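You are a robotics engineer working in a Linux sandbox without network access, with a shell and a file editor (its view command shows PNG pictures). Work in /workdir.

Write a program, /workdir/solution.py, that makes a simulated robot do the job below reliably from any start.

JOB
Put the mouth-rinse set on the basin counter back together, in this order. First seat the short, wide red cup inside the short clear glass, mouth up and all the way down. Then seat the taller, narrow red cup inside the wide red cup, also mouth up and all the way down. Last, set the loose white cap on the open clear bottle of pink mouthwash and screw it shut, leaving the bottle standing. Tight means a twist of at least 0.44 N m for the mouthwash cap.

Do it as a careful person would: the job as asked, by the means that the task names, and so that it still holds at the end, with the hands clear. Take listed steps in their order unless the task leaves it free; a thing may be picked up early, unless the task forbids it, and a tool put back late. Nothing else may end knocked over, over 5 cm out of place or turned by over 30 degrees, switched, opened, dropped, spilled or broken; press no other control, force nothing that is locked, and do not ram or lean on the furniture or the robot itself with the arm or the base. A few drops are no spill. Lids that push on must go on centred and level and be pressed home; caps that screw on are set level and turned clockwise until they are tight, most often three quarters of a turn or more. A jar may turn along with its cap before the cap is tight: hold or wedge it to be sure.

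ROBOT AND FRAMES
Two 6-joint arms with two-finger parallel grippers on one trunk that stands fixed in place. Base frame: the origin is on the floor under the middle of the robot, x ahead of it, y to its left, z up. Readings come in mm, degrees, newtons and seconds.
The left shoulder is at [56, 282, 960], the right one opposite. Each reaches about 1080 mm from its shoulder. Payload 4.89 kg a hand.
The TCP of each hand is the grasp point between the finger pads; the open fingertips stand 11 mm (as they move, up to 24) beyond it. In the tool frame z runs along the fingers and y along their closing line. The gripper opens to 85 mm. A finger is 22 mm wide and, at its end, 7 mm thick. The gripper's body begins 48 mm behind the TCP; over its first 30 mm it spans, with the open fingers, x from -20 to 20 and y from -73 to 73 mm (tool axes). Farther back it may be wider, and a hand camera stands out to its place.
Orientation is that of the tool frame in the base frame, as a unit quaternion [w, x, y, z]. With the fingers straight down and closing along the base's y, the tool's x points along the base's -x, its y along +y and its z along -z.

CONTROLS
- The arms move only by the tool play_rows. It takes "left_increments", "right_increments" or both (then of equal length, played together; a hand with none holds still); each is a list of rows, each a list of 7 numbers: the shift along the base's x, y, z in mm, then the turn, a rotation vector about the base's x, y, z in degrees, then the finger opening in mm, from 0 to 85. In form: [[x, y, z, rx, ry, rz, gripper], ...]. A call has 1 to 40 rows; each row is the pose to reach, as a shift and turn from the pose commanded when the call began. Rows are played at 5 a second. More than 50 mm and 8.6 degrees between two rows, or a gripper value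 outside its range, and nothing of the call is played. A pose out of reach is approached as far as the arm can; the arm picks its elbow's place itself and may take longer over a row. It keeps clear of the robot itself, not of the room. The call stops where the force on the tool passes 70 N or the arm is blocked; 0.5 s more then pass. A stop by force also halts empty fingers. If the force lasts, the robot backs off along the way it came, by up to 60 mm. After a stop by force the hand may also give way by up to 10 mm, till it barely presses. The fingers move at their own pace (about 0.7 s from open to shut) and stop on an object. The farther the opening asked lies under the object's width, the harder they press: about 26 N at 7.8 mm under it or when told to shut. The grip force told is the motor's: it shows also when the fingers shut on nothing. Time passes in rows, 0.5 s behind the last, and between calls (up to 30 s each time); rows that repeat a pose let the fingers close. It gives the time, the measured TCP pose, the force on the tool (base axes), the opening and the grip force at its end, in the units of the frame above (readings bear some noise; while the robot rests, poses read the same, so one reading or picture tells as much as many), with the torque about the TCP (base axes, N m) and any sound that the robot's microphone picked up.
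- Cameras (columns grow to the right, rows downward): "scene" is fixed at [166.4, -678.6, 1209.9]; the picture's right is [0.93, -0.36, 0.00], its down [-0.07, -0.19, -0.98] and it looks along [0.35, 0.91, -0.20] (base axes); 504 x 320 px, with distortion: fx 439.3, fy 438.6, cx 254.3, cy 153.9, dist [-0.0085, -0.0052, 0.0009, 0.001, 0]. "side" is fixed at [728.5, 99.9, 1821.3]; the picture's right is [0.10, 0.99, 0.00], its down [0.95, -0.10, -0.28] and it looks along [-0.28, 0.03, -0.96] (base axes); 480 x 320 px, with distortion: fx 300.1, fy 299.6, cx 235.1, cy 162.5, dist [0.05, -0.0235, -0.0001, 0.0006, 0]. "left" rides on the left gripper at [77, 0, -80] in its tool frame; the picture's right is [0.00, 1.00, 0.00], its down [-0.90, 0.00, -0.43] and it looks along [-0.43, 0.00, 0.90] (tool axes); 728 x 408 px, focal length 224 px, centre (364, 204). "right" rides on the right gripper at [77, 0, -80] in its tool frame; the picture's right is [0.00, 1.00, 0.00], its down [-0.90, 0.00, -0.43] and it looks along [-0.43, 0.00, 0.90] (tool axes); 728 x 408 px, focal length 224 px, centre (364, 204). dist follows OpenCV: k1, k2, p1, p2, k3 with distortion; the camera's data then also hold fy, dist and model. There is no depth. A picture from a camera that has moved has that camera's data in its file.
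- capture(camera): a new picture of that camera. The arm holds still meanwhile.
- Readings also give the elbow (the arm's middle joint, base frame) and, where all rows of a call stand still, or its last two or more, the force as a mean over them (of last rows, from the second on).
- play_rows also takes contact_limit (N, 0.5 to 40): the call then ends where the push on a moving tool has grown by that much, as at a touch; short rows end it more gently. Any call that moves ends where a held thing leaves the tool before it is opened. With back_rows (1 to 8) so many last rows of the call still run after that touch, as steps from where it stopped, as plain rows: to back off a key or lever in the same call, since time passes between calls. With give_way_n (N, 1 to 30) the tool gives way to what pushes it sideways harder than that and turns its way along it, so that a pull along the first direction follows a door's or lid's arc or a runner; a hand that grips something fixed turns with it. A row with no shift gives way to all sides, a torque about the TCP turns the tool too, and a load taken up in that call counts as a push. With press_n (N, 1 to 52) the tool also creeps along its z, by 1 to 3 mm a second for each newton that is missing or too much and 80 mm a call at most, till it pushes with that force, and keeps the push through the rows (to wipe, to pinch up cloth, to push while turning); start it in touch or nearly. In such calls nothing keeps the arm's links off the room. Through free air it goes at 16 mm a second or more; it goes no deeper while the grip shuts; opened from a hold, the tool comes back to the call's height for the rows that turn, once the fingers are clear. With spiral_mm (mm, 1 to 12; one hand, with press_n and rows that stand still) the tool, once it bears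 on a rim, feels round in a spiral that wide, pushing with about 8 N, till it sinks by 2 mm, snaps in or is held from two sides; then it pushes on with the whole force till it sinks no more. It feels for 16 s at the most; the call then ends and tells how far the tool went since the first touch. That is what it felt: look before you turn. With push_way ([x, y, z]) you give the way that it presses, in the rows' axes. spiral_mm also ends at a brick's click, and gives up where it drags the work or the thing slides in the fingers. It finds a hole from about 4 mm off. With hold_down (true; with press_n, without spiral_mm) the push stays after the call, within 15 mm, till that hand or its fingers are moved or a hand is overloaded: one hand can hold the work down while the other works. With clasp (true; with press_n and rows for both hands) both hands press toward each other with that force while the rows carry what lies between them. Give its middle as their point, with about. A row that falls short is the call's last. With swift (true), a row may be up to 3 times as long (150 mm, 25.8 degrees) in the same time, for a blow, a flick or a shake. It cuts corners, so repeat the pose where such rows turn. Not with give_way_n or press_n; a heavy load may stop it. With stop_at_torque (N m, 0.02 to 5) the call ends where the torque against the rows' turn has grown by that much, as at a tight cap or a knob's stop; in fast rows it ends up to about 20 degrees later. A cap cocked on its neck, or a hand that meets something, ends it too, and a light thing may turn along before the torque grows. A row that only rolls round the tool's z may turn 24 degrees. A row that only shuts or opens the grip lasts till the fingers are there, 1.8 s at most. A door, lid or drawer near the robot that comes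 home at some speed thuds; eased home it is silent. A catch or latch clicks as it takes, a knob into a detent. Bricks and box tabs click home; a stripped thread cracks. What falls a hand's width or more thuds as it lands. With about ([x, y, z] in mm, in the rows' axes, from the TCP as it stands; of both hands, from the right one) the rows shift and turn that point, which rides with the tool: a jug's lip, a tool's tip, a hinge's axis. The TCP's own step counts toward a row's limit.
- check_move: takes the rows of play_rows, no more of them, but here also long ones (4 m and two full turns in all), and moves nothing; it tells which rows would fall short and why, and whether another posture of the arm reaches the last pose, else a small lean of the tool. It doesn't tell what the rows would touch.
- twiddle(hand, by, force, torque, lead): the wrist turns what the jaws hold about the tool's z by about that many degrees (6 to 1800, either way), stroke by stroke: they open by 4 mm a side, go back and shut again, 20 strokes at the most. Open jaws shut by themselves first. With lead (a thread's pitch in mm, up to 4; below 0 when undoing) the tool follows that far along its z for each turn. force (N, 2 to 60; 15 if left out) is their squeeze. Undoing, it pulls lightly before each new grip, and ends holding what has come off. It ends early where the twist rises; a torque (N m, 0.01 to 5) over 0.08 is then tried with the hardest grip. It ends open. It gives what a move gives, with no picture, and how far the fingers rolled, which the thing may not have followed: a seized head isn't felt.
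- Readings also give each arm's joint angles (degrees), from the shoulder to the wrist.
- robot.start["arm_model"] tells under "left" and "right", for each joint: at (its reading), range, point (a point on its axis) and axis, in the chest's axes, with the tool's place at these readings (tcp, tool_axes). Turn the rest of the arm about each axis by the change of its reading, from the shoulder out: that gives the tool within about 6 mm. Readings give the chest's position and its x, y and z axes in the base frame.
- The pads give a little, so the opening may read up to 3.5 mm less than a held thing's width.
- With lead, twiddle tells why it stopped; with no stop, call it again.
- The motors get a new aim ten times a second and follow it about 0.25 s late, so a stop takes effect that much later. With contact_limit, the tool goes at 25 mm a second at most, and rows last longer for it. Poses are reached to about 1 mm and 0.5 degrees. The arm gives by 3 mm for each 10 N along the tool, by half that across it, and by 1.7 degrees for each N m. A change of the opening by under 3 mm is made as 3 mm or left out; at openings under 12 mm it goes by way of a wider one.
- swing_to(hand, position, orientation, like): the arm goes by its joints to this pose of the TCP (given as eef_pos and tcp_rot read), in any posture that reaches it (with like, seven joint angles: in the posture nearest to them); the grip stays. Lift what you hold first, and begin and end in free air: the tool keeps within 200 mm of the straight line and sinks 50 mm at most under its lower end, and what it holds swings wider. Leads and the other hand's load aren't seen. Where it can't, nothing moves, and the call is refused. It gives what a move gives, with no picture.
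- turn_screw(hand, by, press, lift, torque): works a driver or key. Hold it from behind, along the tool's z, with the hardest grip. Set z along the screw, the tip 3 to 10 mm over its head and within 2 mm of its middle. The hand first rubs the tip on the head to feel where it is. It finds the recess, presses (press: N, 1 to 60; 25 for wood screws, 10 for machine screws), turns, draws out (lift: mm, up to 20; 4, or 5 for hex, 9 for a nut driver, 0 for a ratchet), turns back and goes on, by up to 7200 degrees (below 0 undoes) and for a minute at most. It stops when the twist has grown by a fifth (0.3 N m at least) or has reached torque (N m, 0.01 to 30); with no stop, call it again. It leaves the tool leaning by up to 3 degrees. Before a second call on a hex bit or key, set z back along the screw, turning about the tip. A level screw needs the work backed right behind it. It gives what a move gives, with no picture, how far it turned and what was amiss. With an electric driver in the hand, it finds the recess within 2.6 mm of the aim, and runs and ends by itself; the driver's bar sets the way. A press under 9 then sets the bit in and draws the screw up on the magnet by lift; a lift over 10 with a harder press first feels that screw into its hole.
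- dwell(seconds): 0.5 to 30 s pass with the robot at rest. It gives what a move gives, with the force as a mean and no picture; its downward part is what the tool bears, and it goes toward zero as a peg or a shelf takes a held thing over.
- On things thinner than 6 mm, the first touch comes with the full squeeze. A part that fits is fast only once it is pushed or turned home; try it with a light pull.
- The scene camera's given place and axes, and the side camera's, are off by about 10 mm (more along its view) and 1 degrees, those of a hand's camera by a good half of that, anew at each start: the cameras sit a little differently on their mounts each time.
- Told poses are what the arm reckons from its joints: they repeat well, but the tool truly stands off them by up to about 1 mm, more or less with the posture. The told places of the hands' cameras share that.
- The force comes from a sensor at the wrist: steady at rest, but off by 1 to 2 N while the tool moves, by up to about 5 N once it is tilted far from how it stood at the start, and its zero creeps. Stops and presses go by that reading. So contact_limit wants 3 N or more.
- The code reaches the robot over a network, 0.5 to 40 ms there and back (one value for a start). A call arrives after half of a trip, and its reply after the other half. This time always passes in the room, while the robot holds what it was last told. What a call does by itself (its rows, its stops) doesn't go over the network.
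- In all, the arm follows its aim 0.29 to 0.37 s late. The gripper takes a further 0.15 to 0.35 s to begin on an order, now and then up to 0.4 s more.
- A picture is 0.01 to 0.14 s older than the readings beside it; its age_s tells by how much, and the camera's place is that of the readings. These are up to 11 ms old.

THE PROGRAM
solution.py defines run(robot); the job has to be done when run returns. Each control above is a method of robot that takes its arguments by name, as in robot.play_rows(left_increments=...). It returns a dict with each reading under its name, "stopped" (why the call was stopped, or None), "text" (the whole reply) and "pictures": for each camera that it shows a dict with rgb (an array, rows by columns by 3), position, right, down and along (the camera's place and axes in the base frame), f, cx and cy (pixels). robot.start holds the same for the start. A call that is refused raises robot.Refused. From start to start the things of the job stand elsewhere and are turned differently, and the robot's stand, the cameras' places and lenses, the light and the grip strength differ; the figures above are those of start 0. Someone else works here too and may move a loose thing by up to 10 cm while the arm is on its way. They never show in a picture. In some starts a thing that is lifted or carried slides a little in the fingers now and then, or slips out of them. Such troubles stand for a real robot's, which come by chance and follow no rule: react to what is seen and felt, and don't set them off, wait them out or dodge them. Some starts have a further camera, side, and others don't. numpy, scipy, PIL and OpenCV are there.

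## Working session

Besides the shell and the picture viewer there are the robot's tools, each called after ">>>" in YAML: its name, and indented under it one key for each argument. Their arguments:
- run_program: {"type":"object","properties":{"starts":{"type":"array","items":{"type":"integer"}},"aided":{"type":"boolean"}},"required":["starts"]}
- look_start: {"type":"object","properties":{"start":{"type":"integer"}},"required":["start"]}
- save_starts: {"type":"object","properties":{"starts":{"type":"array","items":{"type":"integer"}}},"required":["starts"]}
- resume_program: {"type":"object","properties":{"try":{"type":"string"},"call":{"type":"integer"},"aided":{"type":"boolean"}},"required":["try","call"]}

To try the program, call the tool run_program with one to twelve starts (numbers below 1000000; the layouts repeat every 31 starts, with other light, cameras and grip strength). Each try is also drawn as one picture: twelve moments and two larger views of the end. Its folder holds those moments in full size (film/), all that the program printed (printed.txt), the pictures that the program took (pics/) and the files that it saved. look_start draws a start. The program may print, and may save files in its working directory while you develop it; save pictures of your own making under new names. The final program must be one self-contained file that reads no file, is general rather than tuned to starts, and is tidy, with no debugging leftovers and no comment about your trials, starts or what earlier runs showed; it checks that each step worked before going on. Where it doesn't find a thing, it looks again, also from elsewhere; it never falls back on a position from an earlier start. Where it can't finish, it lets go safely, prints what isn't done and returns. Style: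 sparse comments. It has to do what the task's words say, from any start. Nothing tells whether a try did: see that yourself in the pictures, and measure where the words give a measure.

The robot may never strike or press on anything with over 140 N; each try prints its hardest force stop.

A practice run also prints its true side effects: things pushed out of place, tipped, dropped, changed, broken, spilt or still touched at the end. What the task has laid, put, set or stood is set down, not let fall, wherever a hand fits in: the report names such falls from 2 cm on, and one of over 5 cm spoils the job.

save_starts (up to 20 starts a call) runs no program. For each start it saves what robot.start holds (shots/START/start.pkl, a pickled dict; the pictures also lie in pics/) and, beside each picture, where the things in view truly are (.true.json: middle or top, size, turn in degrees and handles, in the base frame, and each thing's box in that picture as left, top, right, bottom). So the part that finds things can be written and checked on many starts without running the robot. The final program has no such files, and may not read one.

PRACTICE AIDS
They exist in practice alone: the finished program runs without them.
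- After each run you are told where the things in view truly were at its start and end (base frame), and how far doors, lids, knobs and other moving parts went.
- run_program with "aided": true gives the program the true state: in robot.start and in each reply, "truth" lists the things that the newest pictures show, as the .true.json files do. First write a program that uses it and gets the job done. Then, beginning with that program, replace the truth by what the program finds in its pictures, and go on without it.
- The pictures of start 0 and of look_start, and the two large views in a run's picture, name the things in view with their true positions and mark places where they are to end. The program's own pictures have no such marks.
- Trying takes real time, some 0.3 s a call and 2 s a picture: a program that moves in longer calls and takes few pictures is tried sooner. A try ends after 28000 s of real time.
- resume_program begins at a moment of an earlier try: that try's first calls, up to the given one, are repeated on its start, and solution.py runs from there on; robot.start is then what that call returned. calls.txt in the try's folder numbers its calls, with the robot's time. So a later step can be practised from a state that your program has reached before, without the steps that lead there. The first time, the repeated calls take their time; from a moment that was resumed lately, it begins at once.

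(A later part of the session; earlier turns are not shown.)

>>> run_program:
  starts: [62,63,64,65,68,70,72,73,76,78]
  aided: true

```text
start 62: the program ran to its end; ended at 507 s after 276 calls; force stops 0; side effects: none; picture: runs/026_start62/film.png
truly, at the start (base frame, mm): wide rinse cup middle [457.0, 0.0, 849.0], turned -113.0 degrees; cup glass top [669.0, 32.0, 829.0], turned -151.0 degrees; tall rinse cup middle [370.0, -20.0, 858.0], turned 135.0 degrees; rinse cup top [457.0, 0.0, 828.0], turned -113.0 degrees; mouthwash bottle middle [780.0, 21.0, 922.0], turned -90.0 degrees; mouthwash cap middle [400.0, 150.0, 844.0], turned -90.0 degrees; sprayer head middle [417.0, 671.0, 1083.0], turned -128.0 degrees; faucet lever middle [790.0, 325.0, 928.0], turned to -0.0 degrees (shut 0.0, open 28.0); face wash pump middle [833.0, 120.0, 1021.0], slid to -0.0 (shut 0.0, open 8.0); foam soap pump middle [823.0, -165.0, 980.0], slid to -0.0 (shut 0.0, open 7.0); bathroom cleaner trigger middle [434.0, 691.0, 1075.0], turned to -0.0 degrees (shut 0.0, open 20.0); face wash pump collar middle [837.0, 119.0, 989.0], turned -18.0 degrees
truly, at the end (base frame, mm): wide rinse cup middle [669.0, 32.0, 854.0], turned -112.0 degrees; cup glass top [669.0, 32.0, 829.0], turned -151.0 degrees; tall rinse cup middle [668.0, 32.0, 867.0], turned 134.0 degrees; rinse cup top [669.0, 32.0, 833.0], turned -112.0 degrees; mouthwash bottle middle [779.0, 22.0, 922.0], turned -90.0 degrees; towel ring top [296.0, 691.0, 1147.0], turned -90.0 degrees; sprayer head middle [417.0, 671.0, 1083.0], turned -128.0 degrees; ribbed fingertip towel middle [299.0, 691.0, 1071.0], its own corners [[227.0, 695.0, 980.0], [368.0, 690.0, 986.0], [367.0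, 703.0, 985.0], [225.0, 701.0, 984.0]], 12% lying open; bathroom cleaner trigger middle [434.0, 691.0, 1075.0], turned to -0.0 degrees (shut 0.0, open 20.0); mouthwash cap middle [779.0, 22.0, 1028.0], turned -153.0 degrees; short glass middle [669.0, 32.0, 857.0], turned -151.0 degrees; foam soap pump middle [823.0, -165.0, 980.0], slid to -0.0 (shut 0.0, open 7.0); foam soap pump collar middle [826.0, -162.0, 949.0], turned -90.0 degrees
truly, parts that move: faucet lever turns from 0 (shut) to 28 (open) degrees: -0 at the start, -0 to -0 on the way, -0 at the end; face wash pump slides from 0 (shut) to 8 (open) mm: -0 at the start, -0 to -0 on the way, -0 at the end; foam soap pump slides from 0 (shut) to 7 (open) mm: -0 at the start, -0 to -0 on the way, -0 at the end; bathroom cleaner trigger turns from 0 (shut) to 20 (open) degrees: -0 at the start, -0 to -0 on the way, -0 at the end; faucet temperature swivel turns from -45 (shut) to 45 (open) degrees: -0 at the start, -0 to -0 on the way, -0 at the end; paper holder arm turns from 0 (shut) to 90 (open) degrees: 0 at the start, 0 to 0 on the way, 0 at the end; drain lift rod slides from 0 (shut) to 22 (open) mm: -0 at the start, -0 to -0 on the way, -0 at the end; hand soap pump slides from 0 (shut) to 14 (open) mm: -0 at the start, -0 to -0 on the way, -0 at the end
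Looking again, since dev drop.
Looking again, since the arm falls short.
The cap is shut with 0.65 N m.

start 63: the program ran to its end; ended at 374 s after 226 calls; force stops 0; side effects: mouthwash/cap tipped; picture: runs/026_start63/film.png
truly, at the start (base frame, mm): wide rinse cup middle [389.0, -46.0, 849.0], turned 127.0 degrees; cup glass top [676.0, -64.0, 829.0], turned 37.0 degrees; tall rinse cup middle [516.0, -37.0, 858.0], turned 118.0 degrees; rinse cup top [389.0, -46.0, 828.0], turned 127.0 degrees; mouthwash bottle middle [780.0, -153.0, 922.0], turned -90.0 degrees; mouthwash cap middle [400.0, 50.0, 844.0], turned -90.0 degrees; face wash pump middle [833.0, 19.0, 1021.0], slid to -0.0 (shut 0.0, open 8.0)
truly, at the end (base frame, mm): wide rinse cup middle [676.0, -64.0, 854.0], turned 127.0 degrees; cup glass top [676.0, -64.0, 829.0], turned 37.0 degrees; tall rinse cup middle [675.0, -63.0, 867.0], turned 118.0 degrees; rinse cup top [676.0, -64.0, 833.0], turned 127.0 degrees; mouthwash bottle middle [780.0, -153.0, 922.0], turned -90.0 degrees; towel ring top [296.0, 591.0, 1147.0], turned -90.0 degrees; sprayer head middle [418.0, 570.0, 1083.0], turned -128.0 degrees; ribbed fingertip towel middle [299.0, 591.0, 1071.0], its own corners [[227.0, 595.0, 980.0], [368.0, 590.0, 986.0], [367.0, 603.0, 985.0], [225.0, 600.0, 984.0]], 12% lying open; mouthwash cap middle [430.0, -64.0, 844.0], turned 112.0 degrees; bathroom cleaner trigger middle [434.0, 591.0, 1075.0], turned to -0.0 degrees (shut 0.0, open 20.0); short glass middle [676.0, -64.0, 857.0], turned 37.0 degrees; face wash pump middle [833.0, 19.0, 1021.0], slid to -0.0 (shut 0.0, open 8.0); foam soap pump middle [823.0, -339.0, 980.0], slid to -0.0 (shut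 0.0, open 7.0); face wash pump collar middle [837.0, 19.0, 989.0], turned -18.0 degrees
truly, parts that move: face wash pump slides from 0 (shut) to 8 (open) mm: -0 at the start, -0 to -0 on the way, -0 at the end; bathroom cleaner trigger turns from 0 (shut) to 20 (open) degrees: -0 at the start, -0 to -0 on the way, -0 at the end; faucet lever turns from 0 (shut) to 28 (open) degrees: -0 at the start, -0 to -0 on the way, -0 at the end; faucet temperature swivel turns from -45 (shut) to 45 (open) degrees: -0 at the start, -0 to -0 on the way, -0 at the end; foam soap pump slides from 0 (shut) to 7 (open) mm: -0 at the start, -0 to -0 on the way, -0 at the end; drain lift rod slides from 0 (shut) to 22 (open) mm: -0 at the start, -0 to -0 on the way, -0 at the end; hand soap pump slides from 0 (shut) to 14 (open) mm: -0 at the start, -0 to -0 on the way, -0 at the end; lotion pump slides from 0 (shut) to 8 (open) mm: -0 at the start, -0 to -0 on the way, -0 at the end
Looking again, since the tall cup is not where it was.
Looking again, since dev drop.
Stopped, since the cap is lost. Not done: shut the bottle, check the cups.

start 64: the program ran to its end; ended at 445 s after 265 calls; force stops 0; side effects: none; picture: runs/026_start64/film.png
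truly, at the start (base frame, mm): wide rinse cup middle [455.0, -69.0, 849.0], turned -73.0 degrees; cup glass top [775.0, -25.0, 829.0], turned 125.0 degrees; tall rinse cup middle [628.0, -46.0, 858.0], turned -72.0 degrees; rinse cup top [455.0, -69.0, 828.0], turned -73.0 degrees; mouthwash bottle middle [830.0, -162.0, 922.0], turned -90.0 degrees; mouthwash cap middle [450.0, 50.0, 844.0], turned -90.0 degrees; foam soap pump middle [873.0, -348.0, 980.0], slid to -0.0 (shut 0.0, open 7.0); foam soap pump collar middle [876.0, -345.0, 949.0], turned -90.0 degrees; face wash pump middle [883.0, 19.0, 1021.0], slid to -0.0 (shut 0.0, open 8.0)
truly, at the end (base frame, mm): wide rinse cup middle [776.0, -25.0, 854.0], turned -104.0 degrees; cup glass top [775.0, -25.0, 829.0], turned 125.0 degrees; tall rinse cup middle [775.0, -24.0, 867.0], turned -72.0 degrees; rinse cup top [776.0, -25.0, 833.0], turned -104.0 degrees; mouthwash bottle middle [830.0, -161.0, 922.0], turned -89.0 degrees; towel ring top [346.0, 591.0, 1147.0], turned -90.0 degrees; ribbed fingertip towel middle [349.0, 591.0, 1071.0], its own corners [[277.0, 595.0, 980.0], [418.0, 590.0, 986.0], [417.0, 603.0, 985.0], [275.0, 600.0, 984.0]], 12% lying open; sprayer head middle [468.0, 570.0, 1083.0], turned -128.0 degrees; bathroom cleaner trigger middle [484.0, 591.0, 1075.0], turned to -0.0 degrees (shut 0.0, open 20.0); mouthwash cap middle [830.0, -161.0, 1028.0], turned -1.0 degrees; short glass middle [775.0, -25.0, 857.0], turned 125.0 degrees
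truly, parts that move: foam soap pump slides from 0 (shut) to 7 (open) mm: -0 at the start, -0 to -0 on the way, -0 at the end; face wash pump slides from 0 (shut) to 8 (open) mm: -0 at the start, -0 to -0 on the way, -0 at the end; bathroom cleaner trigger turns from 0 (shut) to 20 (open) degrees: -0 at the start, -0 to -0 on the way, -0 at the end; faucet lever turns from 0 (shut) to 28 (open) degrees: -0 at the start, -0 to -0 on the way, -0 at the end; faucet temperature swivel turns from -45 (shut) to 45 (open) degrees: -0 at the start, -0 to -0 on the way, -0 at the end; drain lift rod slides from 0 (shut) to 22 (open) mm: -0 at the start, -0 to -0 on the way, -0 at the end; hand soap pump slides from 0 (shut) to 14 (open) mm: -0 at the start, -0 to -0 on the way, -0 at the end; flush lever turns from 0 (shut) to 30 (open) degrees: -0 at the start, -0 to -0 on the way, -0 at the end
Looking again, since dev drop.
The cap is shut with 0.63 N m.

start 65: the program ran to its end; ended at 354 s after 211 calls; force stops 0; side effects: none; picture: runs/026_start65/film.png
truly, at the start (base frame, mm): wide rinse cup middle [374.0, 29.0, 849.0], turned 91.0 degrees; cup glass top [473.0, 73.0, 829.0], turned 108.0 degrees; tall rinse cup middle [441.0, -25.0, 858.0], turned 92.0 degrees; rinse cup top [374.0, 29.0, 828.0], turned 91.0 degrees; mouthwash bottle middle [748.0, -20.0, 922.0], turned -90.0 degrees; mouthwash cap middle [400.0, 150.0, 844.0], turned -90.0 degrees; short glass middle [473.0, 73.0, 857.0], turned 108.0 degrees; foam soap pump middle [791.0, -206.0, 980.0], slid to -0.0 (shut 0.0, open 7.0); face wash pump middle [833.0, 119.0, 1021.0], slid to -0.0 (shut 0.0, open 8.0); foam soap pump collar middle [794.0, -203.0, 949.0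], turned -90.0 degrees; face wash pump collar middle [837.0, 119.0, 989.0], turned -18.0 degrees; faucet lever middle [790.0, 325.0, 928.0], turned to -0.0 degrees (shut 0.0, open 28.0); faucet temperature swivel middle [807.0, 325.0, 899.0], turned to -0.0 degrees (shut -45.0, open 45.0); face wash bottle middle [837.0, 119.0, 905.0], turned -18.0 degrees; foam soap dispenser middle [794.0, -203.0, 883.0], turned -90.0 degrees
truly, at the end (base frame, mm): wide rinse cup middle [474.0, 73.0, 854.0], turned 91.0 degrees; cup glass top [473.0, 73.0, 829.0], turned 108.0 degrees; tall rinse cup middle [473.0, 74.0, 867.0], turned 92.0 degrees; rinse cup top [474.0, 73.0, 833.0], turned 91.0 degrees; mouthwash bottle middle [746.0, -18.0, 922.0], turned -90.0 degrees; towel ring top [296.0, 691.0, 1147.0], turned -90.0 degrees; mouthwash cap middle [746.0, -18.0, 1028.0], turned 40.0 degrees; sprayer head middle [418.0, 670.0, 1083.0], turned -128.0 degrees; short glass middle [473.0, 73.0, 857.0], turned 108.0 degrees; ribbed fingertip towel middle [299.0, 691.0, 1071.0], its own corners [[227.0, 695.0, 980.0], [368.0, 690.0, 986.0], [367.0, 703.0, 985.0], [225.0, 700.0, 984.0]], 12% lying open; foam soap pump middle [791.0, -206.0, 980.0], slid to -0.0 (shut 0.0, open 7.0); bathroom cleaner trigger middle [434.0, 691.0, 1075.0], turned to -0.0 degrees (shut 0.0, open 20.0); foam soap pump collar middle [794.0, -203.0, 949.0], turned -90.0 degrees; foam soap dispenser middle [794.0, -203.0, 883.0], turned -90.0 degrees
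truly, parts that move: foam soap pump slides from 0 (shut) to 7 (open) mm: -0 at the start, -0 to -0 on the way, -0 at the end; face wash pump slides from 0 (shut) to 8 (open) mm: -0 at the start, -0 to -0 on the way, -0 at the end; faucet lever turns from 0 (shut) to 28 (open) degrees: -0 at the start, -0 to -0 on the way, -0 at the end; faucet temperature swivel turns from -45 (shut) to 45 (open) degrees: -0 at the start, -0 to -0 on the way, -0 at the end; bathroom cleaner trigger turns from 0 (shut) to 20 (open) degrees: -0 at the start, -0 to -0 on the way, -0 at the end; flush lever turns from 0 (shut) to 30 (open) degrees: -0 at the start, -0 to -0 on the way, -0 at the end; paper holder arm turns from 0 (shut) to 90 (open) degrees: 0 at the start, 0 to 0 on the way, 0 at the end; drain lift rod slides from 0 (shut) to 22 (open) mm: -0 at the start, -0 to -0 on the way, -0 at the end
Looking again, since dev drop.
The cap is shut with 0.62 N m.

start 68: the program ran to its end; ended at 345 s after 210 calls; force stops 0; side effects: none; picture: runs/026_start68/film.png
truly, at the start (base frame, mm): wide rinse cup middle [460.0, 45.0, 849.0], turned -46.0 degrees; cup glass top [644.0, -4.0, 829.0], turned 138.0 degrees; tall rinse cup middle [712.0, 91.0, 858.0], turned -85.0 degrees; rinse cup top [460.0, 45.0, 828.0], turned -46.0 degrees; mouthwash bottle middle [780.0, 11.0, 922.0], turned -90.0 degrees; short glass middle [644.0, -4.0, 857.0], turned 138.0 degrees; foam soap pump middle [823.0, -175.0, 980.0], slid to -0.0 (shut 0.0, open 7.0); sprayer head middle [417.0, 671.0, 1083.0], turned -128.0 degrees; mouthwash cap middle [400.0, 150.0, 844.0], turned -90.0 degrees; foam soap pump collar middle [826.0, -172.0, 949.0], turned -90.0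 degrees; faucet lever middle [790.0, 325.0, 928.0], turned to -0.0 degrees (shut 0.0, open 28.0); face wash pump middle [833.0, 120.0, 1021.0], slid to -0.0 (shut 0.0, open 8.0); bathroom cleaner trigger middle [434.0, 691.0, 1075.0], turned to -0.0 degrees (shut 0.0, open 20.0)
truly, at the end (base frame, mm): wide rinse cup middle [644.0, -6.0, 854.0], turned -44.0 degrees; cup glass top [644.0, -4.0, 829.0], turned 138.0 degrees; tall rinse cup middle [643.0, -4.0, 867.0], turned -85.0 degrees; rinse cup top [644.0, -6.0, 833.0], turned -44.0 degrees; mouthwash bottle middle [782.0, 11.0, 922.0], turned -90.0 degrees; sprayer head middle [417.0, 671.0, 1083.0], turned -128.0 degrees; ribbed fingertip towel middle [299.0, 691.0, 1071.0], its own corners [[227.0, 695.0, 980.0], [368.0, 690.0, 986.0], [367.0, 703.0, 985.0], [225.0, 701.0, 984.0]], 12% lying open; short glass middle [644.0, -4.0, 857.0], turned 138.0 degrees; bathroom cleaner trigger middle [434.0, 691.0, 1075.0], turned to -0.0 degrees (shut 0.0, open 20.0); mouthwash cap middle [782.0, 11.0, 1028.0], turned 40.0 degrees; foam soap pump middle [823.0, -175.0, 980.0], slid to -0.0 (shut 0.0, open 7.0); foam soap pump collar middle [826.0, -172.0, 949.0], turned -90.0 degrees
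truly, parts that move: foam soap pump slides from 0 (shut) to 7 (open) mm: -0 at the start, -0 to -0 on the way, -0 at the end; faucet lever turns from 0 (shut) to 28 (open) degrees: -0 at the start, -0 to -0 on the way, -0 at the end; face wash pump slides from 0 (shut) to 8 (open) mm: -0 at the start, -0 to -0 on the way, -0 at the end; bathroom cleaner trigger turns from 0 (shut) to 20 (open) degrees: -0 at the start, -0 to -0 on the way, -0 at the end; faucet temperature swivel turns from -45 (shut) to 45 (open) degrees: -0 at the start, -0 to -0 on the way, -0 at the end; drain lift rod slides from 0 (shut) to 22 (open) mm: -0 at the start, -0 to -0 on the way, -0 at the end; lotion pump slides from 0 (shut) to 8 (open) mm: -0 at the start, -0 to -0 on the way, -0 at the end; hand soap pump slides from 0 (shut) to 14 (open) mm: -0 at the start, -0 to -0 on the way, -0 at the end
Looking again, since dev drop.
The cap is shut with 0.61 N m.

start 70: the program ran to its end; ended at 438 s after 258 calls; force stops 0; side effects: none; picture: runs/026_start70/film.png
truly, at the start (base frame, mm): wide rinse cup middle [397.0, -29.0, 849.0], turned -136.0 degrees; cup glass top [725.0, -57.0, 829.0], turned 101.0 degrees; tall rinse cup middle [524.0, -68.0, 858.0], turned -31.0 degrees; rinse cup top [397.0, -29.0, 828.0], turned -136.0 degrees; mouthwash bottle middle [780.0, -166.0, 922.0], turned -90.0 degrees; faucet lever middle [790.0, 225.0, 928.0], turned to -0.0 degrees (shut 0.0, open 28.0); mouthwash cap middle [400.0, 50.0, 844.0], turned -90.0 degrees; face wash pump middle [833.0, 19.0, 1021.0], slid to -0.0 (shut 0.0, open 8.0); faucet temperature swivel middle [807.0, 225.0, 899.0], turned to -0.0 degrees (shut -45.0, open 45.0);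 hand soap pump middle [706.0, 516.0, 1024.0], slid to -0.0 (shut 0.0, open 14.0); sprayer head middle [418.0, 570.0, 1083.0], turned -128.0 degrees; face wash pump collar middle [837.0, 19.0, 989.0], turned -18.0 degrees; hand soap pump collar middle [712.0, 522.0, 984.0], turned -30.0 degrees; lotion pump middle [816.0, 452.0, 1014.0], slid to -0.0 (shut 0.0, open 8.0); bathroom cleaner trigger middle [434.0, 591.0, 1075.0], turned to -0.0 degrees (shut 0.0, open 20.0); lotion pump collar middle [817.0, 457.0, 983.0], turned -38.0 degrees
truly, at the end (base frame, mm): wide rinse cup middle [725.0, -58.0, 854.0], turned -105.0 degrees; cup glass top [725.0, -57.0, 829.0], turned 101.0 degrees; tall rinse cup middle [723.0, -57.0, 867.0], turned -31.0 degrees; rinse cup top [725.0, -58.0, 833.0], turned -105.0 degrees; mouthwash bottle middle [781.0, -164.0, 922.0], turned -90.0 degrees; sprayer head middle [418.0, 570.0, 1083.0], turned -128.0 degrees; ribbed fingertip towel middle [299.0, 591.0, 1071.0], its own corners [[227.0, 595.0, 980.0], [368.0, 590.0, 986.0], [367.0, 603.0, 985.0], [225.0, 600.0, 984.0]], 12% lying open; bathroom cleaner trigger middle [434.0, 591.0, 1075.0], turned to -0.0 degrees (shut 0.0, open 20.0); mouthwash cap middle [781.0, -164.0, 1028.0], turned -149.0 degrees; short glass middle [725.0, -57.0, 857.0], turned 101.0 degrees; face wash pump middle [833.0, 19.0, 1021.0], slid to -0.0 (shut 0.0, open 8.0); face wash pump collar middle [837.0, 19.0, 989.0], turned -18.0 degrees
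truly, parts that move: faucet lever turns from 0 (shut) to 28 (open) degrees: -0 at the start, -0 to -0 on the way, -0 at the end; face wash pump slides from 0 (shut) to 8 (open) mm: -0 at the start, -0 to -0 on the way, -0 at the end; faucet temperature swivel turns from -45 (shut) to 45 (open) degrees: -0 at the start, -0 to -0 on the way, -0 at the end; hand soap pump slides from 0 (shut) to 14 (open) mm: -0 at the start, -0 to -0 on the way, -0 at the end; lotion pump slides from 0 (shut) to 8 (open) mm: -0 at the start, -0 to -0 on the way, -0 at the end; bathroom cleaner trigger turns from 0 (shut) to 20 (open) degrees: -0 at the start, -0 to -0 on the way, -0 at the end; drain lift rod slides from 0 (shut) to 22 (open) mm: -0 at the start, -0 to -0 on the way, -0 at the end; foam soap pump slides from 0 (shut) to 7 (open) mm: -0 at the start, -0 to -0 on the way, -0 at the end
Looking again, since dev drop.
The cap is shut with 0.62 N m.

start 72: the program ran to its end; ended at 423 s after 244 calls; force stops 0; side effects: mouthwash/cap tipped; mouthwash/cap on the floor; mouthwash/cap was dropped, not set down; picture: runs/026_start72/film.png
truly, at the start (base frame, mm): wide rinse cup middle [366.0, 15.0, 849.0], turned 19.0 degrees; cup glass top [640.0, -12.0, 829.0], turned 104.0 degrees; tall rinse cup middle [556.0, -7.0, 858.0], turned -27.0 degrees; rinse cup top [366.0, 15.0, 828.0], turned 19.0 degrees; mouthwash bottle middle [728.0, -20.0, 922.0], turned -90.0 degrees; mouthwash cap middle [400.0, 150.0, 844.0], turned -90.0 degrees; foam soap pump middle [771.0, -206.0, 980.0], slid to -0.0 (shut 0.0, open 7.0); foam soap pump collar middle [774.0, -203.0, 949.0], turned -90.0 degrees; short glass middle [640.0, -12.0, 857.0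], turned 104.0 degrees
truly, at the end (base frame, mm): wide rinse cup middle [637.0, -14.0, 854.0], turned 64.0 degrees; cup glass top [640.0, -12.0, 829.0], turned 104.0 degrees; tall rinse cup middle [634.0, -16.0, 867.0], turned 18.0 degrees; rinse cup top [637.0, -14.0, 833.0], turned 64.0 degrees; mouthwash bottle middle [728.0, -20.0, 922.0], turned -90.0 degrees; towel ring top [296.0, 691.0, 1147.0], turned -90.0 degrees; sprayer head middle [417.0, 671.0, 1083.0], turned -128.0 degrees; ribbed fingertip towel middle [299.0, 691.0, 1071.0], its own corners [[227.0, 695.0, 980.0], [368.0, 690.0, 986.0], [367.0, 703.0, 985.0], [225.0, 701.0, 984.0]], 12% lying open; foam soap pump middle [771.0, -206.0, 980.0], slid to -0.0 (shut 0.0, open 7.0); short glass middle [640.0, -12.0, 857.0], turned 104.0 degrees; foam soap pump collar middle [774.0, -203.0, 949.0], turned -90.0 degrees; bathroom cleaner trigger middle [434.0, 691.0, 1075.0], turned to -0.0 degrees (shut 0.0, open 20.0); foam soap dispenser middle [774.0, -203.0, 883.0], turned -90.0 degrees
truly, parts that move: foam soap pump slides from 0 (shut) to 7 (open) mm: -0 at the start, -0 to -0 on the way, -0 at the end; bathroom cleaner trigger turns from 0 (shut) to 20 (open) degrees: -0 at the start, -0 to -0 on the way, -0 at the end; face wash pump slides from 0 (shut) to 8 (open) mm: -0 at the start, -0 to -0 on the way, -0 at the end; faucet lever turns from 0 (shut) to 28 (open) degrees: -0 at the start, -0 to -0 on the way, -0 at the end; faucet temperature swivel turns from -45 (shut) to 45 (open) degrees: -0 at the start, -0 to -0 on the way, -0 at the end; drain lift rod slides from 0 (shut) to 22 (open) mm: -0 at the start, -0 to -0 on the way, -0 at the end; flush lever turns from 0 (shut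) to 30 (open) degrees: -0 at the start, -0 to -0 on the way, -0 at the end; paper holder arm turns from 0 (shut) to 90 (open) degrees: 0 at the start, 0 to 0 on the way, 0 at the end
Looking again, since dev drop.
Looking again, since the thing in the hand slipped out.
Stopped, since the cap is lost. Not done: shut the bottle, check the cups.

start 73: the program ran to its end; ended at 302 s after 193 calls; force stops 0; side effects: mouthwash/cap tipped; mouthwash/cap on the floor; picture: runs/026_start73/film.png
truly, at the start (base frame, mm): wide rinse cup middle [306.0, 26.0, 849.0], turned 9.0 degrees; cup glass top [647.0, -65.0, 829.0], turned -31.0 degrees; tall rinse cup middle [496.0, -38.0, 858.0], turned 151.0 degrees; rinse cup top [306.0, 26.0, 828.0], turned 9.0 degrees; mouthwash bottle middle [730.0, -110.0, 922.0], turned -90.0 degrees; foam soap pump middle [773.0, -296.0, 980.0], slid to -0.0 (shut 0.0, open 7.0); mouthwash cap middle [350.0, 100.0, 844.0], turned -90.0 degrees; foam soap pump collar middle [776.0, -293.0, 949.0], turned -90.0 degrees; face wash pump middle [783.0, 69.0, 1021.0], slid to -0.0 (shut 0.0, open 8.0); face wash pump collar middle [787.0, 69.0, 989.0], turned -18.0 degrees; short glass middle [647.0, -65.0, 857.0], turned -31.0 degrees; faucet lever middle [740.0, 275.0, 928.0], turned to -0.0 degrees (shut 0.0, open 28.0); foam soap dispenser middle [776.0, -293.0, 883.0], turned -90.0 degrees; faucet temperature swivel middle [757.0, 275.0, 899.0], turned to -0.0 degrees (shut -45.0, open 45.0)
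truly, at the end (base frame, mm): wide rinse cup middle [648.0, -64.0, 854.0], turned 25.0 degrees; cup glass top [647.0, -65.0, 829.0], turned -31.0 degrees; tall rinse cup middle [647.0, -65.0, 867.0], turned -179.0 degrees; rinse cup top [648.0, -64.0, 833.0], turned 25.0 degrees; mouthwash bottle middle [730.0, -110.0, 922.0], turned -90.0 degrees; towel ring top [246.0, 641.0, 1147.0], turned -90.0 degrees; sprayer head middle [368.0, 620.0, 1083.0], turned -128.0 degrees; ribbed fingertip towel middle [249.0, 641.0, 1071.0], its own corners [[177.0, 645.0, 980.0], [318.0, 640.0, 986.0], [317.0, 653.0, 985.0], [175.0, 650.0, 984.0]], 12% lying open; bathroom cleaner trigger middle [384.0, 641.0, 1075.0], turned to -0.0 degrees (shut 0.0, open 20.0); short glass middle [647.0, -65.0, 857.0], turned -31.0 degrees; foam soap pump middle [773.0, -296.0, 980.0], slid to -0.0 (shut 0.0, open 7.0); foam soap pump collar middle [776.0, -293.0, 949.0], turned -90.0 degrees; face wash pump middle [783.0, 69.0, 1021.0], slid to -0.0 (shut 0.0, open 8.0); face wash pump collar middle [787.0, 69.0, 989.0], turned -18.0 degrees; foam soap dispenser middle [776.0, -293.0, 883.0], turned -90.0 degrees
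truly, parts that move: foam soap pump slides from 0 (shut) to 7 (open) mm: -0 at the start, -0 to -0 on the way, -0 at the end; face wash pump slides from 0 (shut) to 8 (open) mm: -0 at the start, -0 to -0 on the way, -0 at the end; faucet lever turns from 0 (shut) to 28 (open) degrees: -0 at the start, -0 to -0 on the way, -0 at the end; faucet temperature swivel turns from -45 (shut) to 45 (open) degrees: -0 at the start, -0 to -0 on the way, -0 at the end; bathroom cleaner trigger turns from 0 (shut) to 20 (open) degrees: -0 at the start, -0 to -0 on the way, -0 at the end; drain lift rod slides from 0 (shut) to 22 (open) mm: -0 at the start, -0 to -0 on the way, -0 at the end; flush lever turns from 0 (shut) to 30 (open) degrees: -0 at the start, -0 to -0 on the way, -0 at the end; hand soap pump slides from 0 (shut) to 14 (open) mm: -0 at the start, -0 to -0 on the way, -0 at the end
Looking again, since dev drop.
Stopped, since the cap is lost. Not done: shut the bottle, check the cups.

start 76: the program ran to its end; ended at 331 s after 202 calls; force stops 0; side effects: none; picture: runs/026_start76/film.png
truly, at the start (base frame, mm): wide rinse cup middle [408.0, -39.0, 849.0], turned 74.0 degrees; cup glass top [636.0, -58.0, 829.0], turned 179.0 degrees; tall rinse cup middle [756.0, -55.0, 858.0], turned -4.0 degrees; rinse cup top [408.0, -39.0, 828.0], turned 74.0 degrees; mouthwash bottle middle [830.0, -27.0, 922.0], turned -90.0 degrees; mouthwash cap middle [450.0, 100.0, 844.0], turned -90.0 degrees; short glass middle [636.0, -58.0, 857.0], turned 179.0 degrees; foam soap pump middle [873.0, -213.0, 980.0], slid to -0.0 (shut 0.0, open 7.0)
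truly, at the end (base frame, mm): wide rinse cup middle [636.0, -59.0, 854.0], turned 75.0 degrees; cup glass top [636.0, -58.0, 829.0], turned 179.0 degrees; tall rinse cup middle [635.0, -58.0, 867.0], turned 37.0 degrees; rinse cup top [636.0, -59.0, 833.0], turned 75.0 degrees; mouthwash bottle middle [827.0, -24.0, 922.0], turned -90.0 degrees; towel ring top [346.0, 641.0, 1147.0], turned -90.0 degrees; ribbed fingertip towel middle [349.0, 641.0, 1071.0], its own corners [[277.0, 645.0, 980.0], [418.0, 640.0, 986.0], [417.0, 653.0, 985.0], [275.0, 650.0, 984.0]], 12% lying open; sprayer head middle [468.0, 620.0, 1083.0], turned -128.0 degrees; short glass middle [636.0, -58.0, 857.0], turned 179.0 degrees; bathroom cleaner trigger middle [484.0, 641.0, 1075.0], turned to -0.0 degrees (shut 0.0, open 20.0); mouthwash cap middle [827.0, -24.0, 1028.0], turned 38.0 degrees
truly, parts that move: foam soap pump slides from 0 (shut) to 7 (open) mm: -0 at the start, -0 to -0 on the way, -0 at the end; bathroom cleaner trigger turns from 0 (shut) to 20 (open) degrees: -0 at the start, -0 to -0 on the way, -0 at the end; face wash pump slides from 0 (shut) to 8 (open) mm: -0 at the start, -0 to -0 on the way, -0 at the end; faucet lever turns from 0 (shut) to 28 (open) degrees: -0 at the start, -0 to -0 on the way, -0 at the end; faucet temperature swivel turns from -45 (shut) to 45 (open) degrees: -0 at the start, -0 to -0 on the way, -0 at the end; drain lift rod slides from 0 (shut) to 22 (open) mm: -0 at the start, -0 to -0 on the way, -0 at the end; hand soap pump slides from 0 (shut) to 14 (open) mm: -0 at the start, -0 to -0 on the way, -0 at the end; lotion pump slides from 0 (shut) to 8 (open) mm: -0 at the start, -0 to -0 on the way, -0 at the end
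Looking again, since dev drop.
The cap is shut with 0.63 N m.

start 78: the program ran to its end; ended at 481 s after 263 calls; force stops 0; side effects: none; picture: runs/026_start78/film.png
truly, at the start (base frame, mm): wide rinse cup middle [313.0, -69.0, 849.0], turned 176.0 degrees; cup glass top [565.0, -43.0, 829.0], turned -171.0 degrees; tall rinse cup middle [454.0, -26.0, 858.0], turned -40.0 degrees; rinse cup top [313.0, -69.0, 828.0], turned 176.0 degrees; mouthwash bottle middle [730.0, -97.0, 922.0], turned -90.0 degrees; foam soap pump middle [773.0, -283.0, 980.0], slid to -0.0 (shut 0.0, open 7.0); mouthwash cap middle [350.0, 100.0, 844.0], turned -90.0 degrees; face wash pump middle [783.0, 70.0, 1021.0], slid to -0.0 (shut 0.0, open 8.0); foam soap pump collar middle [776.0, -280.0, 949.0], turned -90.0 degrees
truly, at the end (base frame, mm): wide rinse cup middle [566.0, -43.0, 854.0], turned 176.0 degrees; cup glass top [565.0, -43.0, 829.0], turned -171.0 degrees; tall rinse cup middle [564.0, -43.0, 867.0], turned -38.0 degrees; rinse cup top [566.0, -43.0, 833.0], turned 176.0 degrees; mouthwash bottle middle [731.0, -94.0, 922.0], turned -91.0 degrees; towel ring top [246.0, 641.0, 1147.0], turned -90.0 degrees; sprayer head middle [367.0, 621.0, 1083.0], turned -128.0 degrees; mouthwash cap middle [731.0, -94.0, 1028.0], turned 90.0 degrees; short glass middle [565.0, -43.0, 857.0], turned -171.0 degrees; ribbed fingertip towel middle [249.0, 641.0, 1071.0], its own corners [[177.0, 645.0, 980.0], [318.0, 640.0, 986.0], [317.0, 653.0, 985.0], [175.0, 651.0, 984.0]], 12% lying open; bathroom cleaner trigger middle [384.0, 641.0, 1075.0], turned to -0.0 degrees (shut 0.0, open 20.0); foam soap pump middle [773.0, -283.0,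 980.0], slid to -0.0 (shut 0.0, open 7.0); foam soap pump collar middle [776.0, -280.0, 949.0], turned -90.0 degrees; face wash pump middle [783.0, 70.0, 1021.0], slid to -0.0 (shut 0.0, open 8.0); black test button middle [518.0, 690.0, 1072.0], slid to -0.0 (shut 0.0, open 3.0); face wash pump collar middle [787.0, 69.0, 989.0], turned -18.0 degrees
truly, parts that move: foam soap pump slides from 0 (shut) to 7 (open) mm: -0 at the start, -0 to -0 on the way, -0 at the end; face wash pump slides from 0 (shut) to 8 (open) mm: -0 at the start, -0 to -0 on the way, -0 at the end; bathroom cleaner trigger turns from 0 (shut) to 20 (open) degrees: -0 at the start, -0 to -0 on the way, -0 at the end; black test button slides from 0 (shut) to 3 (open) mm: -0 at the start, -0 to -0 on the way, -0 at the end; faucet lever turns from 0 (shut) to 28 (open) degrees: -0 at the start, -0 to -0 on the way, -0 at the end; faucet temperature swivel turns from -45 (shut) to 45 (open) degrees: -0 at the start, -0 to -0 on the way, -0 at the end; paper holder arm turns from 0 (shut) to 90 (open) degrees: 0 at the start, 0 to 0 on the way, 0 at the end; drain lift rod slides from 0 (shut) to 22 (open) mm: -0 at the start, -0 to -0 on the way, -0 at the end
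Looking again, since dev drop.
The cap is shut with 0.64 N m.
```

```bash
cd /workdir && for d in runs/026_*; do echo "== $d"; sed -n '/DROPPED/,$p' $d/dev.txt | grep -v -e 'in_place True' -e 'follow_load' | sed -n '1,/hold_bottle/p' | grep -v -e 'set_cap  ' -e 'hold_bottle' -e 'capped' -e 'measure_bottle' -e 'reach_for' | sed 's/  */ /g; s/row [0-9]* (right hand): the force on the tool changed by as much as/touch/' | cut -c1-170 | head -22; done
```

```text
== runs/026_start62
 DROPPED 3 4 9 [640.9 148.4 958.5]
137s [89] #30 set_cap ! cap [399.6 149.1 843.5] t0 s0.71 err [-282.4 -173.9 117.5] t113
Looking again, since dev drop.
169s [109] #38 inspect True cap [682.2 323.5 726. ] t66 s0.53 err [ 0.2 0.5 -0. ] t113
169s [109] #38 find cap [682.2 323.5 726. ] t66 s0.53 err [ 0.2 0.5 -0. ] t113
 [112] r [676.1, 321.0, 739.4] F [0.2, 0.8, 0.3] Tz -0.04 op 61.2 85.2 
 [118] r [398.4, 162.1, 856.9] F [-1.2, -1.7, 1.3] Tz 0.19 op 41.1 85.2 touch
209s [120] #38 put_down ! 
209s [120] #38 stand_up ! cap [398.3 148.8 849.8] t23 s0.00 err [ 1.3 -15.2 5.8] t180
Looking again, since the arm falls short.
256s [148] #49 inspect True cap [396. 162.4 843.5] t180 s0.44 err [-1. -1.6 -0.5] t180
256s [148] #49 find cap [396. 162.4 843.5] t180 s0.44 err [-1. -1.6 -0.5] t180
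 [150] r [391.5, 162.5, 849.0] F [0.7, 0.7, 0.1] Tz -0.07 op 61.2 85.2 
 [155] r [402.7, 151.5, 850.3] F [-1.7, -3.7, 0.6] Tz -0.22 op 41.7 85.2 touch
286s [157] #49 put_down 
298s [165] #53 inspect True cap [399.6 139.2 844.3] t99 s0.52 err [ 0.6 -0.8 0.3] t99
298s [165] #53 stand_up cap [399.6 139.2 844.3] t99 s0.52 err [ 0.6 -0.8 0.3] t99
 [167] r [395.4, 137.3, 849.2] F [0.3, 1.2, 0.4] Tz -0.1 op 60.0 85.2 
 [172] r [403.0, 151.7, 848.2] F [-1.2, -4.5, 1.5] Tz -0.39 op 40.8 85.2 touch
330s [174] #53 put_down 
341s [182] #57 inspect True cap [398.7 149.1 843.5] t0 s0.45 err [-0.3 -0.9 -0.5] t0
341s [182] #57 stand_up cap [398.7 149.1 843.5] t0 s0.45 err [-0.3 -0.9 -0.5] t0
== runs/026_start63
 DROPPED 2 1 2 [399.5 49.3 958.2]
179s [124] #44 set_cap ! cap [399.2 49.5 843.1] t0 s0.89 err [-30.8 113.5 -0.9] t180
Looking again, since dev drop.
222s [150] #55 inspect False cap [399.2 49.5 843.1] t0 s0.89 err [-30.8 113.5 -0.9] t180
270s [175] #67 inspect False cap [399.2 49.5 843.1] t0 s0.89 err [-30.8 113.5 -0.9] t180
318s [200] #79 inspect False cap [399.2 49.5 843.1] t0 s0.89 err [-30.8 113.5 -0.9] t180
366s [225] #91 inspect False cap [399.2 49.5 843.1] t0 s0.89 err [-30.8 113.5 -0.9] t180
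366s [225] #91 find ! cap [399.2 49.5 843.1] t0 s0.89 err [-30.8 113.5 -0.9] t180
Stopped, since the cap is lost. Not done: shut the bottle, check the cups.
366s [225] #91 withdraw 
== runs/026_start64
 DROPPED 3 2 9 [621.7 75.8 958.3]
147s [104] #31 set_cap ! cap [450.6 50.9 843.4] t0 s0.77 err [ 4.6 -161.1 -0.6] t180
Looking again, since dev drop.
184s [128] #41 inspect True cap [445.6 212.1 843.4] t180 s0.39 err [-0.4 0.1 -0.6] t180
184s [128] #41 find cap [445.6 212.1 843.4] t180 s0.39 err [-0.4 0.1 -0.6] t180
 [131] r [450.6, 212.9, 850.4] F [0.0, 0.7, -1.1] Tz 0.05 op 61.1 85.3 touch
 [138] r [459.5, 53.8, 852.2] F [-1.0, 1.7, -0.9] Tz 0.21 op 42.4 85.3 touch
223s [140] #41 put_down 
234s [148] #45 inspect True cap [449.7 47. 844.2] t99 s0.52 err [0.7 1. 0.2] t99
234s [148] #45 stand_up cap [449.7 47. 844.2] t99 s0.52 err [0.7 1. 0.2] t99
 [150] r [445.8, 45.3, 849.8] F [1.0, -2.2, 1.3] Tz 0.24 op 60.3 85.3 
 [155] r [454.7, 53.2, 847.8] F [-1.1, 2.2, -1.6] Tz 0.3 op 41.6 85.3 touch
266s [157] #45 put_down 
277s [165] #49 inspect True cap [449.8 52. 843.4] t0 s0.49 err [ 0.8 1. -0.6] t0
277s [165] #49 stand_up cap [449.8 52. 843.4] t0 s0.49 err [ 0.8 1. -0.6] t0
 [182] r [449.8, 51.9, 850.2] F [-0.3, -0.9, 0.6] Tz 0.0 op 66.3 85.3 
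 [193] r [830.1, -162.1, 1036.7] F [-0.2, -0.9, 1.0] Tz 0.0 op 41.1 85.3 touch [830.0, -162.0, 1031.0] 0 -103.0 [830.0, -163.0, 923.0] 0 -90.0
 [208] l [837.8, -162.4, 949.1] F [-1.0, -0.6, -1.2] Tz 0.05 op 70.5 85.3 [830.0, -163.0, 1031.0] 0 -103.0 [830.0, -163.0, 922.0] 0 -90.0
== runs/026_start65
 DROPPED 2 1 2 [399.2 149.9 958.4]
140s [90] #31 set_cap ! cap [399.3 149.4 844. ] t0 s0.84 err [-0.7 6.4 -0. ] t0
Looking again, since dev drop.
182s [116] #42 inspect True cap [399.8 142.5 844. ] t0 s0.51 err [-0.2 -0.5 -0. ] t0
182s [116] #42 find cap [399.8 142.5 844. ] t0 s0.51 err [-0.2 -0.5 -0. ] t0
 [133] r [399.8, 142.5, 850.6] F [-0.2, -0.6, 0.5] Tz 0.0 op 65.9 85.0 
 [144] r [747.7, -20.7, 1037.5] F [-0.5, -0.6, 1.5] Tz 0.01 op 41.3 85.0 touch [748.0, -21.0, 1031.0] 1 -61.0 [747.0, -19.0, 923.0] 1 -90.0
 [159] l [753.3, -18.6, 949.2] F [0.1, 5.3, 0.1] Tz -0.72 op 69.8 85.0 [746.0, -17.0, 1031.0] 0 -61.0 [746.0, -17.0, 922.0] 0 -90.0
== runs/026_start68
 DROPPED 2 1 2 [401.2 148.2 957.6]
137s [91] #30 set_cap ! cap [400.5 148.7 842.9] t0 s0.82 err [-0.5 0.7 -1.1] t0
Looking again, since dev drop.
179s [117] #41 inspect True cap [401.1 147. 842.9] t0 s0.48 err [ 0.1 -1. -1.1] t0
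179s [117] #41 find cap [401.1 147. 842.9] t0 s0.48 err [ 0.1 -1. -1.1] t0
 [132] r [401.0, 146.2, 849.9] F [0.0, 0.2, 0.2] Tz 0.02 op 66.4 85.3 
 [143] r [780.1, 9.6, 1036.6] F [0.5, 1.0, 1.1] Tz 0.01 op 41.3 85.3 touch [780.0, 10.0, 1031.0] 0 -61.0 [781.0, 11.0, 923.0] 0 -90.0
 [158] l [789.0, 9.4, 948.5] F [0.9, 1.7, 0.0] Tz -0.16 op 69.9 85.3 [781.0, 11.0, 1031.0] 0 -61.0 [781.0, 11.0, 922.0] 0 -90.0
== runs/026_start70
 DROPPED 3 5 9 [639.9 52.6 958.5]
150s [104] #31 set_cap ! cap [399. 49.4 843.3] t0 s0.83 err [-270. -144.6 127.3] t144
Looking again, since dev drop.
185s [127] #40 inspect True cap [667.8 194.9 714.8] t138 s0.60 err [-1.2 0.9 -1.2] t144
185s [127] #40 find cap [667.8 194.9 714.8] t138 s0.60 err [-1.2 0.9 -1.2] t144
 [129] r [663.4, 199.9, 728.1] F [-2.6, -0.5, -0.3] Tz 0.05 op 61.5 85.2 touch
 [135] r [405.7, 52.9, 859.1] F [0.0, 0.3, 0.8] Tz 0.05 op 40.8 85.2 touch
220s [137] #40 put_down 
230s [145] #44 inspect True cap [406.5 43.4 844.2] t99 s0.52 err [-0.5 0.4 0.2] t99
230s [145] #44 stand_up cap [406.5 43.4 844.2] t99 s0.52 err [-0.5 0.4 0.2] t99
 [147] r [402.3, 42.0, 849.1] F [-1.1, 0.9, -1.2] Tz -0.16 op 62.1 85.2 
 [150] r [403.9, 52.4, 848.5] F [-0.2, -0.2, 1.3] Tz 0.09 op 40.8 85.2 touch
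258s [152] #44 put_down 
270s [160] #48 inspect True cap [398.6 49.7 843.3] t0 s0.50 err [-0.4 -0.3 -0.7] t0
270s [160] #48 stand_up cap [398.6 49.7 843.3] t0 s0.50 err [-0.4 -0.3 -0.7] t0
 [177] r [397.9, 49.8, 851.0] F [-1.0, 0.5, -0.1] Tz 0.02 op 66.0 85.2 
 [188] r [777.4, -166.8, 1037.2] F [-0.2, 0.6, 0.2] Tz 0.0 op 41.1 85.2 touch [780.0, -166.0, 1031.0] 0 110.0 [780.0, -165.0, 923.0] 0 -90.0
 [203] l [787.1, -164.9, 949.2] F [-1.3, -1.2, -0.6] Tz 0.26 op 70.5 85.2 [781.0, -164.0, 1031.0] 0 110.0 [781.0, -164.0, 922.0] 0 -90.0
== runs/026_start72
 DROPPED 3 2 7 [588.2 148. 958.2]
152s [102] #31 set_cap ! cap [399.4 148.7 843.1] t0 s0.84 err [-221.6 -135.3 121.1] t103
Looking again, since dev drop.
184s [122] #39 inspect True cap [621. 282.6 721.8] t100 s0.54 err [-0. -1.4 -0.2] t103
184s [122] #39 find cap [621. 282.6 721.8] t100 s0.54 err [-0. -1.4 -0.2] t103
 [124] r [617.6, 281.2, 729.2] F [1.2, 0.4, 1.7] Tz 0.04 op 61.1 85.1 
 SLID [128] [-1.3 -0. 7.8] [ 17. -21.2 29.7] tilt 172
 [128] r [396.2, 145.5, 885.0] F [2.1, 0.9, 2.5] Tz 0.09 op 3.3 85.1 row 5 (right hand): the held thing left the tool; the commanded 
208s [128] #39 put_down ! 
208s [128] #39 stand_up ! cap [621. 282.6 721.8] t100 s0.54 err [ 211. 153.6 -129.2] t172
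Looking again, since the thing in the hand slipped out.
 [129] r [361.2, 125.7, 939.1] F [2.3, 0.5, 2.4] Tz 0.08 op 71.0 85.1 heard: thud, thud, thud
256s [158] #50 inspect False cap [621. 282.6 721.8] t100 s0.54 err [ 211. 153.6 -129.2] t172
307s [186] #62 inspect False cap [621. 282.6 721.8] t100 s0.54 err [ 211. 153.6 -129.2] t172
360s [214] #74 inspect False cap [621. 282.6 721.8] t100 s0.54 err [ 211. 153.6 -129.2] t172
415s [243] #86 inspect False cap [621. 282.6 721.8] t100 s0.54 err [ 211. 153.6 -129.2] t172
415s [243] #86 find ! cap [621. 282.6 721.8] t100 s0.54 err [ 211. 153.6 -129.2] t172
Stopped, since the cap is lost. Not done: shut the bottle, check the cups.
415s [243] #86 withdraw 
== runs/026_start73
 DROPPED 4 2 7 [ 677.3 -32.5 1071.9]
145s [102] #31 set_cap ! cap [349.7 99. 843.9] t0 s0.88 err [-241.3 -1. -109.1] t1
Looking again, since dev drop.
198s [141] #42 inspect False cap [349.7 99. 843.9] t0 s0.88 err [-241.3 -1. -109.1] t1
290s [192] #66 find ! cap [349.7 99. 843.9] t0 s0.88 err [-241.3 -1. -109.1] t1
Stopped, since the cap is lost. Not done: shut the bottle, check the cups.
290s [192] #66 withdraw 
== runs/026_start76
 DROPPED 2 1 2 [437.4 96.4 957.7]
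136s [91] #30 set_cap ! cap [448.9 99.6 843.2] t0 s0.89 err [ 5.9 -0.4 -0.8] t0
Looking again, since dev drop.
175s [115] #40 inspect True cap [441.7 100.3 843.2] t0 s0.54 err [-1.3 0.3 -0.8] t0
175s [115] #40 find cap [441.7 100.3 843.2] t0 s0.54 err [-1.3 0.3 -0.8] t0
 [130] r [441.7, 99.7, 850.0] F [0.3, -1.1, -0.9] Tz 0.04 op 66.5 85.1 
 [141] r [829.7, -26.9, 1036.3] F [-0.7, -0.3, -0.6] Tz 0.01 op 41.0 85.1 touch [831.0, -27.0, 1031.0] 1 -64.0 [829.0, -26.0, 923.0] 1 -90.0
 [154] l [834.7, -24.8, 948.7] F [-1.4, -0.2, -2.4] Tz 0.03 op 70.3 85.1 [828.0, -25.0, 1031.0] 0 -64.0 [828.0, -25.0, 922.0] 0 -90.0
== runs/026_start78
 DROPPED 3 3 9 [555.2 99.5 958.7]
137s [91] #31 set_cap ! cap [349.1 99.1 844.2] t0 s0.80 err [-265.9 -153.9 128.2] t138
Looking again, since dev drop.
173s [113] #40 inspect True cap [617.2 253.1 716.3] t42 s0.58 err [2.2 0.1 0.3] t138
173s [113] #40 find cap [617.2 253.1 716.3] t42 s0.58 err [2.2 0.1 0.3] t138
 [116] r [608.6, 251.2, 734.2] F [0.6, 0.2, 2.0] Tz 0.02 op 61.9 85.2 touch
 [123] r [365.0, 107.4, 860.9] F [-0.8, -0.6, -0.6] Tz 0.03 op 42.0 85.2 touch
215s [125] #40 put_down 
227s [133] #44 inspect True cap [352. 97. 844.2] t180 s0.43 err [-1. -1. 0.2] t180
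227s [133] #44 stand_up cap [352. 97. 844.2] t180 s0.43 err [-1. -1. 0.2] t180
 [136] r [352.4, 91.8, 849.4] F [0.5, -2.0, 0.9] Tz 0.05 op 63.1 85.2 
 [141] r [353.5, 101.9, 851.1] F [-1.1, -0.3, -0.3] Tz 0.04 op 41.5 85.2 touch
261s [143] #44 put_down 
272s [151] #48 inspect True cap [345.7 98.6 845.1] t99 s0.54 err [-0.3 -0.4 1.1] t99
272s [151] #48 stand_up cap [345.7 98.6 845.1] t99 s0.54 err [-0.3 -0.4 1.1] t99
 [153] r [342.0, 96.1, 850.6] F [1.2, -1.1, 1.4] Tz 0.17 op 62.4 85.2 
 [158] r [355.1, 101.8, 848.0] F [-0.7, -0.5, -0.8] Tz 0.02 op 41.5 85.2 touch
303s [160] #48 put_down 
315s [168] #52 inspect True cap [349.2 97.7 844.2] t0 s0.51 err [ 0.2 -1.3 0.2] t0
315s [168] #52 stand_up cap [349.2 97.7 844.2] t0 s0.51 err [ 0.2 -1.3 0.2] t0
 [185] r [347.6, 97.3, 851.0] F [-0.1, 0.2, 0.4] Tz 0.02 op 66.5 85.2 
 [196] r [729.0, -97.5, 1037.4] F [0.3, 0.7, 1.1] Tz 0.0 op 41.5 85.2 touch [731.0, -96.0, 1031.0] 1 -10.0 [730.0, -95.0, 923.0] 1 -90.0
```

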